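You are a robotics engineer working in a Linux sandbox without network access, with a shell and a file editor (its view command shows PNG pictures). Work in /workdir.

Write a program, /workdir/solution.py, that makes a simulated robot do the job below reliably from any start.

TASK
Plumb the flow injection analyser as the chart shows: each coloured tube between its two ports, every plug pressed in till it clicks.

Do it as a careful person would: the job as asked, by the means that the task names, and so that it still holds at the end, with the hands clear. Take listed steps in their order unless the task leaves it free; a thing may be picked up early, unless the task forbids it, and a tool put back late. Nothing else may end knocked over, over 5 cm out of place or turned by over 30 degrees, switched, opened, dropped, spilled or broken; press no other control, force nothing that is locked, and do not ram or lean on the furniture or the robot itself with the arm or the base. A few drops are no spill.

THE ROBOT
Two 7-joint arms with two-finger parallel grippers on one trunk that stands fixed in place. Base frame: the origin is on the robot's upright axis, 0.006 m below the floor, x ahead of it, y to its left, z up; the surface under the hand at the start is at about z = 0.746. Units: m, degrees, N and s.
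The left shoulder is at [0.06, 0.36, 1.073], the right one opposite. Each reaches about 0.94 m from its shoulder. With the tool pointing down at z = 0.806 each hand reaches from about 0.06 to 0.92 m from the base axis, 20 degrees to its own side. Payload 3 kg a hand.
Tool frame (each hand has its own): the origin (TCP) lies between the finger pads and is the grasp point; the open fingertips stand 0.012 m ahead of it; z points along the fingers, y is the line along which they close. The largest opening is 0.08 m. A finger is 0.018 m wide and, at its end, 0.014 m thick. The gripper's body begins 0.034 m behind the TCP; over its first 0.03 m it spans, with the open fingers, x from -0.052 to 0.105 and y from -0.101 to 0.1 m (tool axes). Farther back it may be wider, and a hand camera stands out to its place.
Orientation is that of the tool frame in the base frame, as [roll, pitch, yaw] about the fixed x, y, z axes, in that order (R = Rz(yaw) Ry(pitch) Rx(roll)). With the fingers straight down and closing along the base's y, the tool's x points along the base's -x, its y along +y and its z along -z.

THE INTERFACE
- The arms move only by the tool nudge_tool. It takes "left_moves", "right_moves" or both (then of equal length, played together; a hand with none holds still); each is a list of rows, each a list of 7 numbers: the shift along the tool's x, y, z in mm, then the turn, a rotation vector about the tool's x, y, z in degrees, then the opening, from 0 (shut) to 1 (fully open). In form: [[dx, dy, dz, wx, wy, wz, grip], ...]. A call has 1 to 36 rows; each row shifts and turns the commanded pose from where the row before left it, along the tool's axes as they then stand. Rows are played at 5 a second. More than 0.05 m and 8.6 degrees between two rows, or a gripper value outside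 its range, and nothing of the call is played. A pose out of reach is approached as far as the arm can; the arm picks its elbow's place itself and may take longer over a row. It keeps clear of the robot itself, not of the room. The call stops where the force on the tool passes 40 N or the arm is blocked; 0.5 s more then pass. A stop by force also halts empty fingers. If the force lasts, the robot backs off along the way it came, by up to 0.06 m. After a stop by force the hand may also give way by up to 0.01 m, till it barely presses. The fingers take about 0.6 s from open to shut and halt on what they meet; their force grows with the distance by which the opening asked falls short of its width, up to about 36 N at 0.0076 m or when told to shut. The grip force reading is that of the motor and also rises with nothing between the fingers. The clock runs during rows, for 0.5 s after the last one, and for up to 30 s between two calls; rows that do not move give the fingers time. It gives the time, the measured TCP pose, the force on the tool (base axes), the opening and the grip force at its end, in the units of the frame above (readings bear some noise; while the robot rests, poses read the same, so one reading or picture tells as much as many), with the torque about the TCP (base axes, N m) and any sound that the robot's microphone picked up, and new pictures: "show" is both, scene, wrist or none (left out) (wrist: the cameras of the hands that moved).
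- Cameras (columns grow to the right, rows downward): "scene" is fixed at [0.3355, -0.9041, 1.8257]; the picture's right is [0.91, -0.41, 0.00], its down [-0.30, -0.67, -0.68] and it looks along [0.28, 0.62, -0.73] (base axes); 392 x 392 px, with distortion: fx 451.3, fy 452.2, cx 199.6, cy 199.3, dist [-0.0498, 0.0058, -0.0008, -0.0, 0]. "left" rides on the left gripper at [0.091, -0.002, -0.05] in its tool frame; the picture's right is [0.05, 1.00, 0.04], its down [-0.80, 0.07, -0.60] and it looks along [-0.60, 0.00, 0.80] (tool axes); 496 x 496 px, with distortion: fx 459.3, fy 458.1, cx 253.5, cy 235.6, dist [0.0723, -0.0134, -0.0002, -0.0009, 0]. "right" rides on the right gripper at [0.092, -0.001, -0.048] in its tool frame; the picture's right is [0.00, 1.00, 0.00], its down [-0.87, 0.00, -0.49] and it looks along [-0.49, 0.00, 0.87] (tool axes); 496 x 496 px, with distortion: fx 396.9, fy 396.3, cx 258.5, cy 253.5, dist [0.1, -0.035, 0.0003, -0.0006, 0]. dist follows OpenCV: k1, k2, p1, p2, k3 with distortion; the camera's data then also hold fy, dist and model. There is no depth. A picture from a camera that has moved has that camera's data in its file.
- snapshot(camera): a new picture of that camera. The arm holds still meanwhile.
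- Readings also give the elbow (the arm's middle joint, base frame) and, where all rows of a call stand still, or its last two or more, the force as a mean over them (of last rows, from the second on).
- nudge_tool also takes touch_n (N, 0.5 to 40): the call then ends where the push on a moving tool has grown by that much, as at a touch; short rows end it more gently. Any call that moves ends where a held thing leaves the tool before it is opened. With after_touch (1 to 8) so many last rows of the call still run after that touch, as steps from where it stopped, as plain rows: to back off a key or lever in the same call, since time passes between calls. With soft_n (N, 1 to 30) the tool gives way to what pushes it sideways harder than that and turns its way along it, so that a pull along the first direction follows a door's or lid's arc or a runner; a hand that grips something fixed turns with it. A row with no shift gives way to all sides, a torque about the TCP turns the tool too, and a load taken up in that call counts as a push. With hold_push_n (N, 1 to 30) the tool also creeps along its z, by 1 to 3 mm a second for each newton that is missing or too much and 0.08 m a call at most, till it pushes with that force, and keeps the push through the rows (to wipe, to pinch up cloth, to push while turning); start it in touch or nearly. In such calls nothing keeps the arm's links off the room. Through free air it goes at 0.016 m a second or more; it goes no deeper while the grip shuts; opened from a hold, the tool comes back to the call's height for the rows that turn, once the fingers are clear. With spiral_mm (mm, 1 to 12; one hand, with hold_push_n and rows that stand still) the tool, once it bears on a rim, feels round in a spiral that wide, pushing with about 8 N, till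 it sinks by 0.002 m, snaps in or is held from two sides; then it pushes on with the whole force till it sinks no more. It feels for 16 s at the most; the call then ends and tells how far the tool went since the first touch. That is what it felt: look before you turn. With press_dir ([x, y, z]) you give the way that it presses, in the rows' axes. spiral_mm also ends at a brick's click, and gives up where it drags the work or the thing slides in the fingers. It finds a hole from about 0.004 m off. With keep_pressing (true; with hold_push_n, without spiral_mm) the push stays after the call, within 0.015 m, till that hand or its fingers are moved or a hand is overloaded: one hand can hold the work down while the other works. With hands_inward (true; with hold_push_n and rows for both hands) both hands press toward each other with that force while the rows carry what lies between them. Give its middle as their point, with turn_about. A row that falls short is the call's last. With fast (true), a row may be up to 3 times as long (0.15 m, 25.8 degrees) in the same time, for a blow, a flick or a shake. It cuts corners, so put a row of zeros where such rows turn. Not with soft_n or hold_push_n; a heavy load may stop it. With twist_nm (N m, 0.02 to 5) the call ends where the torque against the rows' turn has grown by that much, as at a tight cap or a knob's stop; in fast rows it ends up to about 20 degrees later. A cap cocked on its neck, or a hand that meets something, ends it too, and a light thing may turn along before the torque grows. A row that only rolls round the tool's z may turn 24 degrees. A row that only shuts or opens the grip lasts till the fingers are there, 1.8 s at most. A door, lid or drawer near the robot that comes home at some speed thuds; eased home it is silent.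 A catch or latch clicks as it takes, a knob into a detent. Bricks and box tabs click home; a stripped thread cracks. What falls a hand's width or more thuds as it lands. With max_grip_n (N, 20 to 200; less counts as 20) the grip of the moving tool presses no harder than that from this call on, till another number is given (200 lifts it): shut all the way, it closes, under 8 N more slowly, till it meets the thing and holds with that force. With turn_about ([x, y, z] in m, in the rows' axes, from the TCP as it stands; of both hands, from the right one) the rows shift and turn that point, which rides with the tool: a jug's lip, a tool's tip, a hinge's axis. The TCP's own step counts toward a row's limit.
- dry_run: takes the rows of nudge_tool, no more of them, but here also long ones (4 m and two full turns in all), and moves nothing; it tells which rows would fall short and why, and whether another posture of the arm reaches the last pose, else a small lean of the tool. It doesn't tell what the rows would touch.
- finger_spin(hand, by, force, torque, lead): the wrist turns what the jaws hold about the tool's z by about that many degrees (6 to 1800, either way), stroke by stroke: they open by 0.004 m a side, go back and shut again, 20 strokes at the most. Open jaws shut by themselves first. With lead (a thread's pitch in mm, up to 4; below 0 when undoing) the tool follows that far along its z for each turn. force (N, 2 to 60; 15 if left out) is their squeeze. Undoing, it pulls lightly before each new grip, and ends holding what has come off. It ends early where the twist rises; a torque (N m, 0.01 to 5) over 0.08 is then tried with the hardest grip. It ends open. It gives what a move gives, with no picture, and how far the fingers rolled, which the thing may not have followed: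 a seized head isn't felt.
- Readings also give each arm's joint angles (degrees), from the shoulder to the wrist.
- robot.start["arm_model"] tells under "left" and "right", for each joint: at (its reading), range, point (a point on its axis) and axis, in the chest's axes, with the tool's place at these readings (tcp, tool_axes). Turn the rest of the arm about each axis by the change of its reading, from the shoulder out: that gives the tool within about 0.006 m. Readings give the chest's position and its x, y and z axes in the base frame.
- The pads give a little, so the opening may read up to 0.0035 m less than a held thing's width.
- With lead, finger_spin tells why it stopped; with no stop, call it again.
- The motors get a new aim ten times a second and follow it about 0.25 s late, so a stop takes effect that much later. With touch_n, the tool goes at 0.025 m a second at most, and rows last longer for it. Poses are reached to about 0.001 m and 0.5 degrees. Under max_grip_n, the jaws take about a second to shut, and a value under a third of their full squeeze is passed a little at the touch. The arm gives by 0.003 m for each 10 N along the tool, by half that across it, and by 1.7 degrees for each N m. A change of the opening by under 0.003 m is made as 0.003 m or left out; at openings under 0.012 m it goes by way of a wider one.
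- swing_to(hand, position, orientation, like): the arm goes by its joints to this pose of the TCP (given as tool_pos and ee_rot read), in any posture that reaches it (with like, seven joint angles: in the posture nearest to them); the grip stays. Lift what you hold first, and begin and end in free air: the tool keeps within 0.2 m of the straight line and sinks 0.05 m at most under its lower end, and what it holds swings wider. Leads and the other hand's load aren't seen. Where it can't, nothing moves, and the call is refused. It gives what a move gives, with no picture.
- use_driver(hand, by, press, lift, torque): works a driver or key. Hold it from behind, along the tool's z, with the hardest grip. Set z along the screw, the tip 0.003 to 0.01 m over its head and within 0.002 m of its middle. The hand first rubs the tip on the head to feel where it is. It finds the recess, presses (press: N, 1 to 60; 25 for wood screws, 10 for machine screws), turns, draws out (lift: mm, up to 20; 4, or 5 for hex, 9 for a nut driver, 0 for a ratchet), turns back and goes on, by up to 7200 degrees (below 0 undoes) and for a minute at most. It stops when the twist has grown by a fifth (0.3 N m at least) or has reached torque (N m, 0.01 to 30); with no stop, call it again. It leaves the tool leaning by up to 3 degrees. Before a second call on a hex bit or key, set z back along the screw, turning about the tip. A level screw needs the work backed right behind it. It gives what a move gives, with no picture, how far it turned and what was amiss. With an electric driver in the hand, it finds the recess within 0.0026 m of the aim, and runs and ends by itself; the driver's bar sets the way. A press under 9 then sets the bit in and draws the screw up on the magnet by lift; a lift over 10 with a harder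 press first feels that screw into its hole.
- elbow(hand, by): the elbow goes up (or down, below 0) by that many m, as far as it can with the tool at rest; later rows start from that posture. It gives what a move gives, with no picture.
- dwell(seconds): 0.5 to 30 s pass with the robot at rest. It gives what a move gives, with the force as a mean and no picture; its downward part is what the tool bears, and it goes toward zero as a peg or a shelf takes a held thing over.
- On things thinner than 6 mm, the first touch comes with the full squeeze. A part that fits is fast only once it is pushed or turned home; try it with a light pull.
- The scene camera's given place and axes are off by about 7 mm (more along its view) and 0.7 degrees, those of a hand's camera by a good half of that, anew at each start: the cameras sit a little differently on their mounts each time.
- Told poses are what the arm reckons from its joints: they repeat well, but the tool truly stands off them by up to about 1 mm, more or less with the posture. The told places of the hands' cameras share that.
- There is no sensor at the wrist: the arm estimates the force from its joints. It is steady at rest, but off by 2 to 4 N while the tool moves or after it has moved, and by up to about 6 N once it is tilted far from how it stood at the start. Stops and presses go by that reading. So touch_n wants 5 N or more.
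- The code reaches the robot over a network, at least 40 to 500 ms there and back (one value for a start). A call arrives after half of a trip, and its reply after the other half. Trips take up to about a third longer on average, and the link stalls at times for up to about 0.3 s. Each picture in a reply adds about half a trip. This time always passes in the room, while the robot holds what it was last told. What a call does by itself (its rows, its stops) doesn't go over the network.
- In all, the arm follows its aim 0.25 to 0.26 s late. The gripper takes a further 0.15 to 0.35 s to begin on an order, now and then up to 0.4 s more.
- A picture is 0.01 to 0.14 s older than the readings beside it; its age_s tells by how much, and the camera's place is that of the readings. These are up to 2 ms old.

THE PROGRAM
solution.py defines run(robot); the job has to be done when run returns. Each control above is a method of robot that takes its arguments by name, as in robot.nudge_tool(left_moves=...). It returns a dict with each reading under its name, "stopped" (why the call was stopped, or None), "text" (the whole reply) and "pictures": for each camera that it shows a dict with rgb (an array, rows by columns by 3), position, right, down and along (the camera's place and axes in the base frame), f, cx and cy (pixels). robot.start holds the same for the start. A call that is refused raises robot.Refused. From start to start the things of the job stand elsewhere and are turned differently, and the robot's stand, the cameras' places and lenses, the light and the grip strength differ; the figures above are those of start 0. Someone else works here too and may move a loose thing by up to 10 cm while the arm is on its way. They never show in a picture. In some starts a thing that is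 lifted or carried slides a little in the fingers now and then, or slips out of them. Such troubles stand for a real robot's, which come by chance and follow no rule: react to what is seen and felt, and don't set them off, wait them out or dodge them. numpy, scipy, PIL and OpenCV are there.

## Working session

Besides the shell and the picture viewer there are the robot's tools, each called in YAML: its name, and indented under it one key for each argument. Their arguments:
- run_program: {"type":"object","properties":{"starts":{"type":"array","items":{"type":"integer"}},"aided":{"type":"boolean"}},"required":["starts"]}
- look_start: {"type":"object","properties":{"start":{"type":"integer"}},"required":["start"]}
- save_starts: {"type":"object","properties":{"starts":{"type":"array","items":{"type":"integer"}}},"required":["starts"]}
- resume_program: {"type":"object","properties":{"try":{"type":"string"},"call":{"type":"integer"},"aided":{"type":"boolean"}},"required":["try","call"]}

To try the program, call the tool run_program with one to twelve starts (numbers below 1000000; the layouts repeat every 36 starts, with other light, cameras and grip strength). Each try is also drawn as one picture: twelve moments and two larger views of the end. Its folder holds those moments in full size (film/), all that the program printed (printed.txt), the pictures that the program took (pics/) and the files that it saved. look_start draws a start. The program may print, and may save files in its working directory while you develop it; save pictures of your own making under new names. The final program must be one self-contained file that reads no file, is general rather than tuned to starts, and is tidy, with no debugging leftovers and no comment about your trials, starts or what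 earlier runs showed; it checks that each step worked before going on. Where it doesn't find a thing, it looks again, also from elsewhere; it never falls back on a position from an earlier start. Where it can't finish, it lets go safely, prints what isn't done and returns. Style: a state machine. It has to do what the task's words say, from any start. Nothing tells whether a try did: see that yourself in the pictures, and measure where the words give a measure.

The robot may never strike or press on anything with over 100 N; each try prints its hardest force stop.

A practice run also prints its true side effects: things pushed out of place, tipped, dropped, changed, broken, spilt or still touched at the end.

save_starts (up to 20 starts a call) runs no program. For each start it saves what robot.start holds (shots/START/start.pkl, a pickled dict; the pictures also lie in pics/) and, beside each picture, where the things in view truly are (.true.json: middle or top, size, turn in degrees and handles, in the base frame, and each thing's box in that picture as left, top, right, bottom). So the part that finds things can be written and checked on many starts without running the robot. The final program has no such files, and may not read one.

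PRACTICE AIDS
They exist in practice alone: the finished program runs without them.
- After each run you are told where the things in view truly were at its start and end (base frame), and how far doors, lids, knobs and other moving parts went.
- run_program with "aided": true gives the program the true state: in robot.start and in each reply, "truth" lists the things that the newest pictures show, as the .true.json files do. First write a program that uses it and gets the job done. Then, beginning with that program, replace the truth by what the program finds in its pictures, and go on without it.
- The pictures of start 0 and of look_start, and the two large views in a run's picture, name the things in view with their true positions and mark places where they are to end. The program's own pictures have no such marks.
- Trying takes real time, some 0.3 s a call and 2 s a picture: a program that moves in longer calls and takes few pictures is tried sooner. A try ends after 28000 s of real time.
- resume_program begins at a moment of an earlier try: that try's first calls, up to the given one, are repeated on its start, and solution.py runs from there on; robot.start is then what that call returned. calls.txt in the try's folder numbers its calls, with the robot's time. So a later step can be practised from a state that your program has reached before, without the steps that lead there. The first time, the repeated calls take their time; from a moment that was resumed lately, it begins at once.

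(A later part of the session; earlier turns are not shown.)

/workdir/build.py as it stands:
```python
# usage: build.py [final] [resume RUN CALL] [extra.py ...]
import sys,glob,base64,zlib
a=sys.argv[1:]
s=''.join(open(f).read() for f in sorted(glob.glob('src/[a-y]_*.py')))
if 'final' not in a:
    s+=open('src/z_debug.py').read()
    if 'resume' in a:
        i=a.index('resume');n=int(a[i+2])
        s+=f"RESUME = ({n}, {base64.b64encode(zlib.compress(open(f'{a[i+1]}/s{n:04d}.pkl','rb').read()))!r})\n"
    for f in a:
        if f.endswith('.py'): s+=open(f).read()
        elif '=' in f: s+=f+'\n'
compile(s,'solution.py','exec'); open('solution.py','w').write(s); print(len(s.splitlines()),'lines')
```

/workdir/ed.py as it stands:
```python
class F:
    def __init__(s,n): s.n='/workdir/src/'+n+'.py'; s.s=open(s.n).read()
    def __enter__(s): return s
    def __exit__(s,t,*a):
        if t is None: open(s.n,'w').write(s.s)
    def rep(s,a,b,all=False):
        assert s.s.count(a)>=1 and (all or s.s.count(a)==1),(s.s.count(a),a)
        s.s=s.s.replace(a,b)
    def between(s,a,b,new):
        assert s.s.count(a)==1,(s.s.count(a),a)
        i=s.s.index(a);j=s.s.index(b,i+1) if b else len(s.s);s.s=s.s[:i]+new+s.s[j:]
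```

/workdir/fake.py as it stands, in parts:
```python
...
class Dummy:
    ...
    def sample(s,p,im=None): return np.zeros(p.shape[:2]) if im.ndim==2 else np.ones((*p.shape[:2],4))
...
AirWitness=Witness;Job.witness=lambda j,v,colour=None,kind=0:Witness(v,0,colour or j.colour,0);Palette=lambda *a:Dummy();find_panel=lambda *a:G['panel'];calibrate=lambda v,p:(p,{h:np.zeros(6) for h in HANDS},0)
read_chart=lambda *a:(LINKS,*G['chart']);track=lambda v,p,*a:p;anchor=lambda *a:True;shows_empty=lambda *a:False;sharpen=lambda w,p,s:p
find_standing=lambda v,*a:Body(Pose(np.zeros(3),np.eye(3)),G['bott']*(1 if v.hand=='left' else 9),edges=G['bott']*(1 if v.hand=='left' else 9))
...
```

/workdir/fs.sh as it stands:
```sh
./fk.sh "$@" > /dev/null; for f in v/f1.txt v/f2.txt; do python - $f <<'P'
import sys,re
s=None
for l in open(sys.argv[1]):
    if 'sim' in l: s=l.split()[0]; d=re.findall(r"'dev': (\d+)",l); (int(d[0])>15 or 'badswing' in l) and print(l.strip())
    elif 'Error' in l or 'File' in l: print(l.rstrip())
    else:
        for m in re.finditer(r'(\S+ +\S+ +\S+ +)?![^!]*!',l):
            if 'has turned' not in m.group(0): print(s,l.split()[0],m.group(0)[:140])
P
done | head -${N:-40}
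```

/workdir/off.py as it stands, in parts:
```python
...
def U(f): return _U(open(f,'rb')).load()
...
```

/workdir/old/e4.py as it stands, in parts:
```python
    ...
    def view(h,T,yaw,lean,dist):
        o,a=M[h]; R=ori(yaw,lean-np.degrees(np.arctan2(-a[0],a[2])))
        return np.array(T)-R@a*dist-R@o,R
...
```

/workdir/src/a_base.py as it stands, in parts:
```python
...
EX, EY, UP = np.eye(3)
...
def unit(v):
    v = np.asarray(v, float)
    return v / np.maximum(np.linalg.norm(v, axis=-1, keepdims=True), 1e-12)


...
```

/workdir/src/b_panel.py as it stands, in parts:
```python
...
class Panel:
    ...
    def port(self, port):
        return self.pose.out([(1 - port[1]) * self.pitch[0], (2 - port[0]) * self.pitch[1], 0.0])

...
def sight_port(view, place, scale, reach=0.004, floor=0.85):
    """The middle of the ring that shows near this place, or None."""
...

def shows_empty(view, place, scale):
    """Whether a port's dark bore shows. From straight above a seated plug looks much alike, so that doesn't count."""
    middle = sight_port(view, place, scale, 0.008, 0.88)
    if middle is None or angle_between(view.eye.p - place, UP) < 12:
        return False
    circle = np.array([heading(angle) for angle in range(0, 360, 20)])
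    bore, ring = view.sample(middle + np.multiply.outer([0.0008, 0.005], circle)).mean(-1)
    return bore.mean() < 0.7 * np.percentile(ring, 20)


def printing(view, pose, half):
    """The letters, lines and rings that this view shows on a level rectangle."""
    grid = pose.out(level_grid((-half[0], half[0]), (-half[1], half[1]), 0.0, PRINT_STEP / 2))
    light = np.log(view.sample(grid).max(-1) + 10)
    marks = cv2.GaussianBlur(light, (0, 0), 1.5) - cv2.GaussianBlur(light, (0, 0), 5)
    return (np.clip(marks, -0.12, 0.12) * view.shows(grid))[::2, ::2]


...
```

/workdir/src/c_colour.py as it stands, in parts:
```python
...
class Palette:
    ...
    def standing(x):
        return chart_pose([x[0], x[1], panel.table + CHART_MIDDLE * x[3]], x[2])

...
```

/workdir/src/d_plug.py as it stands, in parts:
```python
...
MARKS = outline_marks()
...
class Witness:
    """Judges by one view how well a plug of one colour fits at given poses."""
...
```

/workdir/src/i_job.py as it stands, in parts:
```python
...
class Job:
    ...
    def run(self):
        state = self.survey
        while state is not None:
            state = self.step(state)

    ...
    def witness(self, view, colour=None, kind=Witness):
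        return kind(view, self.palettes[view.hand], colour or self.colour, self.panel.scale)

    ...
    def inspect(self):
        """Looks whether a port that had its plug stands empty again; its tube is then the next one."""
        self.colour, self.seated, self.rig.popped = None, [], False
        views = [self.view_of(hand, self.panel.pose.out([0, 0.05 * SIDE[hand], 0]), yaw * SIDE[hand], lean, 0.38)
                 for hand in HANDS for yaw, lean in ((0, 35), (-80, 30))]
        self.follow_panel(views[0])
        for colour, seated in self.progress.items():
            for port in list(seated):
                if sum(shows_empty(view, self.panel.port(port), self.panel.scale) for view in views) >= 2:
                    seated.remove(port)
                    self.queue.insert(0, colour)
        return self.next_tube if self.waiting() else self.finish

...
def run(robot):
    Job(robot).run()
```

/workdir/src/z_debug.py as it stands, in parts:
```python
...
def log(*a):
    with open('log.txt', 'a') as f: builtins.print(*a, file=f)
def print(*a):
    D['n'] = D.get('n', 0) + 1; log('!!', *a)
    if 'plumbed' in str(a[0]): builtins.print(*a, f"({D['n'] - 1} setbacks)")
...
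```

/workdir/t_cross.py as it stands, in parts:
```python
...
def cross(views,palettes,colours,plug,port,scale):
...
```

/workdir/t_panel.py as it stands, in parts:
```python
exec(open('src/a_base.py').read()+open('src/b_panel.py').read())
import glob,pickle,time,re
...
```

View /workdir/v/a.png

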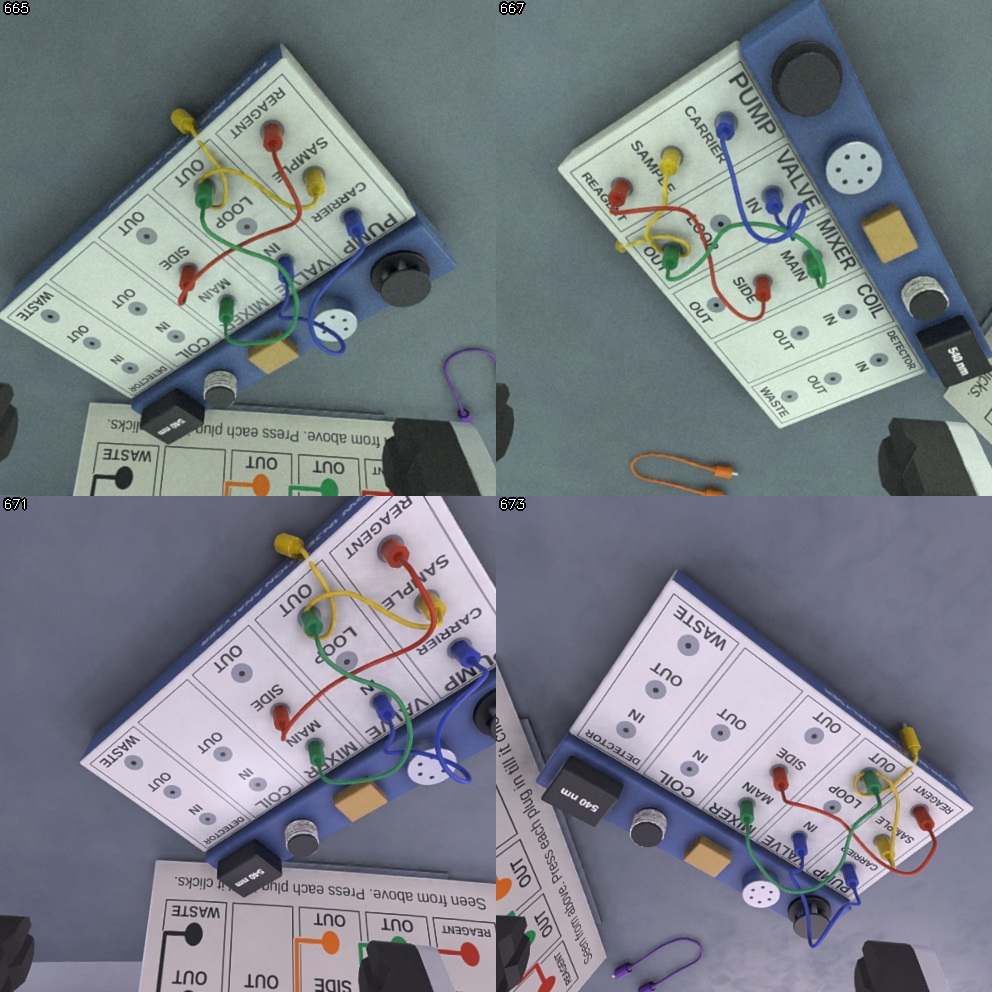

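```bash
cd /workdir && sed -n 1,110p src/d_plug.py; cat > t_emp.py <<'E'
exec(open('off.py').read())
from multiprocessing import Pool
cv2.setNumThreads(1)
def cover(w,place):
    side=unit(np.cross(UP,w.view.eye.p-place))
    pts=place+np.array([[a*side+h*UP for a in(-.004,-.002,0,.002,.004)] for h in(.004,.008,.012,.016)])
    return float(w.view.sample(pts,w.image)[...,0].mean())
def one(run):
    out=[]
    V=sorted(int(f[-8:-4]) for f in glob.glob(run+'/v[0-9]*.pkl'))
    for m in re.finditer(r'== \S+ inspect after call (\d+)',open(run+'/log.txt').read()):
        n=int(m[1])
        if '036' in run or '035_start47' in run: continue
        st=U(f'{run}/s{n:04d}.pkl')[0];p=st['panel']
        vs=[U(f'{run}/v{k:04d}.pkl') for k in [x for x in V if x>n][:4]]
        if len(vs)<4: continue
        for c,ports in st['links'].items():
            ws=[Witness(v,st['palettes'][v.hand],c,p.scale) for v in vs]
            for q in ports:
                out.append((run[5:],c,q,q in st['progress'].get(c,()),[round(cover(w,p.port(q)),2) for w in ws],sum(sight_port(v,p.port(q),p.scale,.008,.65) is not None for v in vs)))
    return out
rows=sum(Pool(2).map(one,sorted(sum((glob.glob(f'runs/{r}_*') for r in sys.argv[1:]),[]))),[])
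S=[r for r in rows if r[3]];print(len(S),Counter(r[5] for r in S))
for r in sorted(S,key=lambda r:np.mean(r[4]))[:8]: print(r)
print('rings>=2');[print(r) for r in sorted([r for r in S if r[5]>=2],key=lambda r:np.mean(r[4]))[:8]]
print('free');[print(r) for r in rows if not r[3]]
E
export OMP_NUM_THREADS=1 OPENBLAS_NUM_THREADS=1; time timeout 300 python t_emp.py 034 035 025 026 027 028 037
```

```text
# ---------------------------------------------------------------- plugs

# A plug's frame sits in the middle of its body, with z toward the tip.
BODY_RADIUS, BODY_HALF = 0.00675, 0.011
TIP_RADIUS, TIP_LENGTH = 0.0021, 0.009

Fit = namedtuple("Fit", "plug score scores")
SURE = 0.42  # the score from which a fit is believed
BACK_TO_FRONT = -0.25  # the way_round from which a fit is taken to be reversed
UNSEEN = 0.25  # the score of a mark that a fit has moved out of sight
LYING, NEARBY, SWUNG = (0.0005, 0.0015, 0.0015, 3, 8), (0.003, 0.003, 0.003, 15, 15), (0.005, 0.005, 0.004, 8, 8)
WORK_AREA = np.array([(0.2, -0.75), (0.97, 0.75)])


def outline_marks():
    """Marks on a plug's outline: place along it, radius, angle round it, and which end (0: a side)."""
    tip = BODY_HALF + TIP_LENGTH
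    marks = [(t, BODY_RADIUS, a, 0) for t in np.linspace(-0.85, 0.85, 8) * BODY_HALF for a in (0, 180)]
    marks += [(end * (BODY_HALF - 0.0001), BODY_RADIUS - 0.0002, a, end)
              for end in (-1, 1) for a in (20, 36, 50, 63, 117, 130, 144, 160)]
    marks += [(tip - t, TIP_RADIUS, a, 0) for t in (0.0015, 0.003, 0.006) for a in (0, 180)]
    marks += [(tip - 0.0002, TIP_RADIUS - 0.0004, a, 1) for a in (35, 70, 90, 110, 145)]
    return np.array(marks).T


MARKS = outline_marks()
ON_TIP = MARKS[1] <= TIP_RADIUS
FRONT_RIM, REAR_RIM = (MARKS[3] == 1) & ~ON_TIP, MARKS[3] == -1


class Witness:
    """Judges by one view how well a plug of one colour fits at given poses."""

    def __init__(self, view, palette, colour, scale):
        self.view, self.scale, self.black = view, scale, colour == "black"
        self.rgb = rgb = cv2.GaussianBlur(view.rgb.astype(np.float32), (0, 0), 0.7)
        like = palette.likeness(rgb, colour, np.median(rgb))
        self.image = np.dstack([like, np.log(rgb + 12.0)])

    def blobs(self, distance):
        """A picture that is bright where there is a patch of the colour as thick as a plug this far away."""
        size = BODY_RADIUS * self.view.focal[0] / distance
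        like = self.image[..., 0]
        return cv2.GaussianBlur(like, (0, 0), 0.7 * size) - cv2.GaussianBlur(like, (0, 0), 2.2 * size)

    def outline(self, middles, axes, marks=MARKS):
        """For each pose, the marks' places and their outward directions across the line of sight."""
        along, radius, angle, end = marks[:, :, None]
        axes = axes[:, None]
        cores = middles[:, None] + axes * along * self.scale
        sight = unit(cores - self.view.eye.p)
        facing = (sight * axes).sum(-1, keepdims=True)
        side, away, ahead = unit(np.cross(axes, sight)), unit(sight - facing * axes), unit(axes - facing * sight)
        cos, sin = np.cos(np.radians(angle)), np.sin(np.radians(angle)) * end
        places = cores + radius * self.scale * (cos * side - sin * np.sign(facing) * away)
        return places, unit(cos * (np.abs(facing) + 0.05) * side + sin * ahead)

    def weights(self, middle, axis):
        """Which marks can be judged: those in the picture and neither behind a hand nor behind the plug."""
        places, outward = (part[0] for part in self.outline(middle[None], axis[None]))
        eye, face = self.view.eye.p, middle + BODY_HALF * self.scale * axis
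        seen = self.view.shows(places, 3.0)
        if (face - eye) @ axis > 0:
            on_face = eye + (places - eye) * ((face - eye) @ axis / ((places - eye) @ axis))[:, None]
            seen &= ~ON_TIP | (norm(on_face - face) > BODY_RADIUS * self.scale + 0.001)
        for body in self.view.bodies:
            seen &= ~body.hides(eye, places - 0.001 * outward)
            if self.black:
                seen &= ON_TIP | ~body.hides(eye, eye + 1.5 * (places + 0.001 * outward - eye), PADS)
        return seen.astype(float)

    def across(self, places, outward, blur, rim=0.0, on_tip=ON_TIP):
        """The likeness inside and outside each mark, and how brightness and tint change across it."""
        blur = max(blur, 1.3 * norm(places[0, 0] - self.view.eye.p) / self.view.focal[0])
        inner, outer = (self.view.sample(places + outward * np.where(on_tip, way * min(blur, 0.0016), by)[:, None],
                                         self.image) for way, by in ((-1, -blur - rim), (1, blur)))
        change = outer[..., 1:] - inner[..., 1:]
        contrast = change.mean(-1)
        return inner, outer, contrast, 2 * norm(change - contrast[..., None])

    def on_body(self, inner, outer, contrast, tint):
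        if self.black:
            return np.tanh((np.maximum(contrast, -0.5 * contrast) + tint) / 0.35) * (0.3 + 0.7 * inner[..., 0])
        return inner[..., 0] - outer[..., 0]

    def near_rim(self, middles, axes, face, blur, rim=0.0):
        """The scores of a face's marks if that face is so glossy that the colour ends at its near rim."""
        places, inward = self.outline(middles, axes, MARKS[:, face] * np.c_[[1, 1, -1, 1]])
        return self.on_body(*self.across(places, -inward, blur, rim, ON_TIP[face]))

    def judge(self, middles, axes, blur):
        """For each pose and mark, how much the picture changes across the outline as it should."""
        inner, outer, contrast, tint = self.across(*self.outline(middles, axes), blur)
        tip = (1 - inner[..., 0]) * np.maximum(np.tanh(np.abs(contrast) / 0.35), outer[..., 0])
        if self.black:
            light = inner[..., 1:].mean(-1)
            paler = np.clip((light - light[:, ~ON_TIP].mean(1, keepdims=True) - 0.15) / 0.45, 0, 1)
            tip = paler * np.tanh(np.abs(contrast) / 0.25) * 1.3 - 0.3
        return np.where(ON_TIP, tip, self.on_body(inner, outer, contrast, tint))

    def tail(self, plug):
        """How well a thin line of the colour shows, up to 1, that leaves the rear of a plug at this pose."""
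        boot = plug.backed(BODY_HALF * self.scale + 0.004).p
        strip = level_grid((0.004, 0.019), (-0.0035, 0.004), 0.0, 0.0035)
        fan = np.array([strip.reshape(-1, 3) @ turn(UP, angle) for angle in range(-72, 73, 4)])
        seen = self.view.sample(Pose(boot, frame(boot - self.view.eye.p, -plug.R[:, 2])).out(fan), self.image)
        seen = seen.reshape(len(fan), *strip.shape[:2], -1)
        marked = -seen[..., 1:].mean(-1) / 0.3 if self.black else seen[..., 0]
        ridge = np.clip(marked[..., 1] - marked[..., ::2].max(-1), 0, seen[..., 1, 0])
        return float(ridge.mean(1).max())
470 Counter({4: 248, 3: 155, 2: 55, 1: 11, 0: 1})
('037_start47', 'yellow', (1, 1), True, [0.0, 0.0, 0.0, 0.0], 3)
('027_start63', 'blue', (1, 0), True, [0.06, 1.0, 0.25, 0.23], 3)
('028_start40', 'blue', (1, 0), True, [0.04, 0.99, 0.71, 0.13], 3)
('028_start40', 'blue', (0, 0), True, [0.45, 0.99, 0.4, 0.25], 3)
('026_start27', 'blue', (1, 0), True, [0.46, 0.97, 0.62, 0.14], 2)
('027_start32', 'blue', (1, 0), True, [0.45, 1.0, 0.46, 0.34], 4)
('026_start60', 'yellow', (1, 1), True, [0.28, 1.0, 0.53, 0.49], 2)
('028_start49', 'blue', (1, 0), True, [0.08, 1.0, 0.28, 0.98], 3)
rings>=2
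('037_start47', 'yellow', (1, 1), True, [0.0, 0.0, 0.0, 0.0], 3)
('027_start63', 'blue', (1, 0), True, [0.06, 1.0, 0.25, 0.23], 3)
('028_start40', 'blue', (1, 0), True, [0.04, 0.99, 0.71, 0.13], 3)
('028_start40', 'blue', (0, 0), True, [0.45, 0.99, 0.4, 0.25], 3)
('026_start27', 'blue', (1, 0), True, [0.46, 0.97, 0.62, 0.14], 2)
('027_start32', 'blue', (1, 0), True, [0.45, 1.0, 0.46, 0.34], 4)
('026_start60', 'yellow', (1, 1), True, [0.28, 1.0, 0.53, 0.49], 2)
('028_start49', 'blue', (1, 0), True, [0.08, 1.0, 0.28, 0.98], 3)
free
('037_start47', 'orange', (3, 0), False, [0.0, 0.0, 0.0, 0.0], 4)
('037_start47', 'orange', (2, 2), False, [0.0, 0.0, 0.0, 0.0], 4)
('037_start47', 'purple', (4, 0), False, [0.0, 0.0, 0.0, 0.0], 4)
('037_start47', 'purple', (3, 1), False, [0.0, 0.0, 0.0, 0.0], 4)
('037_start47', 'black', (4, 1), False, [0.0, 0.0, 0.0, 0.02], 4)
('037_start47', 'black', (4, 2), False, [0.0, 0.0, 0.0, 0.04], 4)
real	0m17.983s
user	0m29.197s
sys	0m0.836s
```

```bash
cd /workdir && cat > /tmp/e.py <<'E'
from ed import F
s=open('src/b_panel.py').read()
a=s.index('def shows_empty');b=s.index('def printing')
open('src/b_panel.py','w').write(s[:a]+s[b:])
with F('d_plug') as f:
    f.rep('''    def outline(self, middles, axes, marks=MARKS):
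''','''    def standing(self, place):
        """How much of the colour shows, up to 1, where a plug would stand in the port at about this place."""
        across = np.outer(np.linspace(-0.012, 0.012, 13), unit(np.cross(UP, self.view.eye.p - place)))
        body = np.array([place + across + height * UP for height in (0.004, 0.008, 0.012, 0.016)])
        return float(ndimage.uniform_filter1d(self.view.sample(body, self.image)[..., 0].mean(0), 5).max())

    def outline(self, middles, axes, marks=MARKS):
''')
with F('i_job') as f:
    f.rep('''            for port in list(seated):
                if sum(shows_empty(view, self.panel.port(port), self.panel.scale) for view in views) >= 2:
''','''            witnesses = [self.witness(view, colour) for view in views]
            for port in list(seated):
                if all(witness.standing(self.panel.port(port)) < 0.45 for witness in witnesses):
                    print(f"{colour}: a plug has come out")
''')
E
PYTHONPATH=. python /tmp/e.py; sed -i 's/shows_empty=lambda \*a:False;/printing=lambda *a:0;recognise=lambda v,p,*a:p;Dummy.standing=lambda *a:1;/' fake.py
sed -i 's/round(cover(w,p.port(q)),2)/round(w.standing(p.port(q)+OFF),2)/; s/np.mean(r\[4\])/max(r[4])/g; s/^def one(run):/OFF=np.array(eval(os.environ.get("OFF","0,0,0")))\ndef one(run):/; /rings>=2/d' t_emp.py
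export OMP_NUM_THREADS=1 OPENBLAS_NUM_THREADS=1; ls runs/02[0-3]*/log.txt | wc -l; timeout 300 python t_emp.py 020 021 022 023 034 035 025 026 027 028 037; OFF=0.006,0.004,0 timeout 300 python t_emp.py 034 035 027 028 | head -5;  ./fs.sh "0" "3" 2>&1 | tail
```

```text
26
806 Counter({4: 416, 3: 270, 2: 97, 1: 21, 0: 2})
('037_start47', 'yellow', (1, 1), True, [0.0, 0.0, 0.01, 0.0], 3)
('023_start40', 'blue', (1, 0), True, [0.52, 0.83, 0.9, 0.16], 3)
('020_start17', 'blue', (0, 0), True, [0.89, 0.94, 0.94, 0.9], 4)
('035_start83', 'yellow', (1, 1), True, [0.94, 0.86, 0.88, 0.88], 1)
('023_start47', 'green', (1, 2), True, [0.5, 0.78, 0.34, 0.95], 3)
('027_start64', 'blue', (1, 0), True, [0.47, 0.65, 0.48, 0.95], 4)
('034_start44', 'blue', (1, 0), True, [0.42, 0.89, 0.95, 0.93], 3)
('034_start47', 'red', (2, 1), True, [0.71, 0.83, 0.8, 0.95], 3)
free
('037_start47', 'orange', (3, 0), False, [0.0, 0.0, 0.0, 0.0], 4)
('037_start47', 'orange', (2, 2), False, [0.0, 0.08, 0.0, 0.0], 4)
('037_start47', 'purple', (4, 0), False, [0.0, 0.0, 0.0, 0.0], 4)
('037_start47', 'purple', (3, 1), False, [0.0, 0.0, 0.0, 0.0], 4)
('037_start47', 'black', (4, 1), False, [0.0, 0.0, 0.0, 0.02], 4)
('037_start47', 'black', (4, 2), False, [0.0, 0.0, 0.0, 0.04], 4)
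378 Counter({4: 191, 3: 130, 2: 47, 1: 9, 0: 1})
('028_start40', 'blue', (1, 0), True, [0.03, 0.93, 0.38, 0.39], 3)
('028_start64', 'purple', (4, 0), True, [0.92, 0.93, 0.68, 0.87], 4)
('027_start64', 'purple', (4, 0), True, [0.67, 0.94, 0.92, 0.92], 3)
('034_start44', 'blue', (1, 0), True, [0.49, 0.94, 0.81, 0.93], 3)
```

```bash
cd /workdir && python build.py final && awk 'length>120{print FILENAME": "FNR}' solution.py; python - <<'E'
import ast,re,collections
s=open('solution.py').read();t=ast.parse(s)
names=set()
for n in ast.walk(t):
    if isinstance(n,(ast.FunctionDef,ast.ClassDef)): names.add(n.name)
    elif isinstance(n,ast.Name) and isinstance(n.ctx,ast.Store): names.add(n.id)
    elif isinstance(n,ast.Attribute) and isinstance(n.ctx,ast.Store): names.add(n.attr)
    elif isinstance(n,ast.alias): names.add(n.asname or n.name)
w=collections.Counter(re.findall(r'\w+',s))
print('once:',[n for n in names if w[n]<2])
for f in ast.walk(t):
    if isinstance(f,ast.FunctionDef):
        st={n.id for n in ast.walk(f) if isinstance(n,ast.Name) and isinstance(n.ctx,ast.Store)}|{a.arg for a in f.args.args}
        ld={n.id for n in ast.walk(f) if isinstance(n,ast.Name) and isinstance(n.ctx,ast.Load)}
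        u=st-ld-{'_','self'}
        if u: print(f.name,u)
import builtins
g={};exec(s,g)
allst=names|{a.arg for n in ast.walk(t) if isinstance(n,ast.arguments) for a in n.args+n.kwonlyargs+[x for x in(n.vararg,n.kwarg) if x]}|{n.name for n in ast.walk(t) if isinstance(n,ast.ExceptHandler)}
print('undefined:',{n.id for n in ast.walk(t) if isinstance(n,ast.Name)}-allst-set(dir(builtins))-set(g))
E
grep -n -i "open(\|pickle\|truth\|debug\|trial" solution.py; cp solution.py old/solution_038.py; rm -rf old/src_038; cp -r src old/src_038
```

```text
2228 lines
once: []
undefined: set()
736:    def in_the_open(place):
745:    spots = [spot for spot in map(tuple, peaks(likely, 0.1, 5)) if in_the_open(grid[spot])]
752:    fits = [fit for fit in fits if fit.score > SURE and norm(fit.plug.p - holder) > 0.05 and in_the_open(fit.plug.p)]
```

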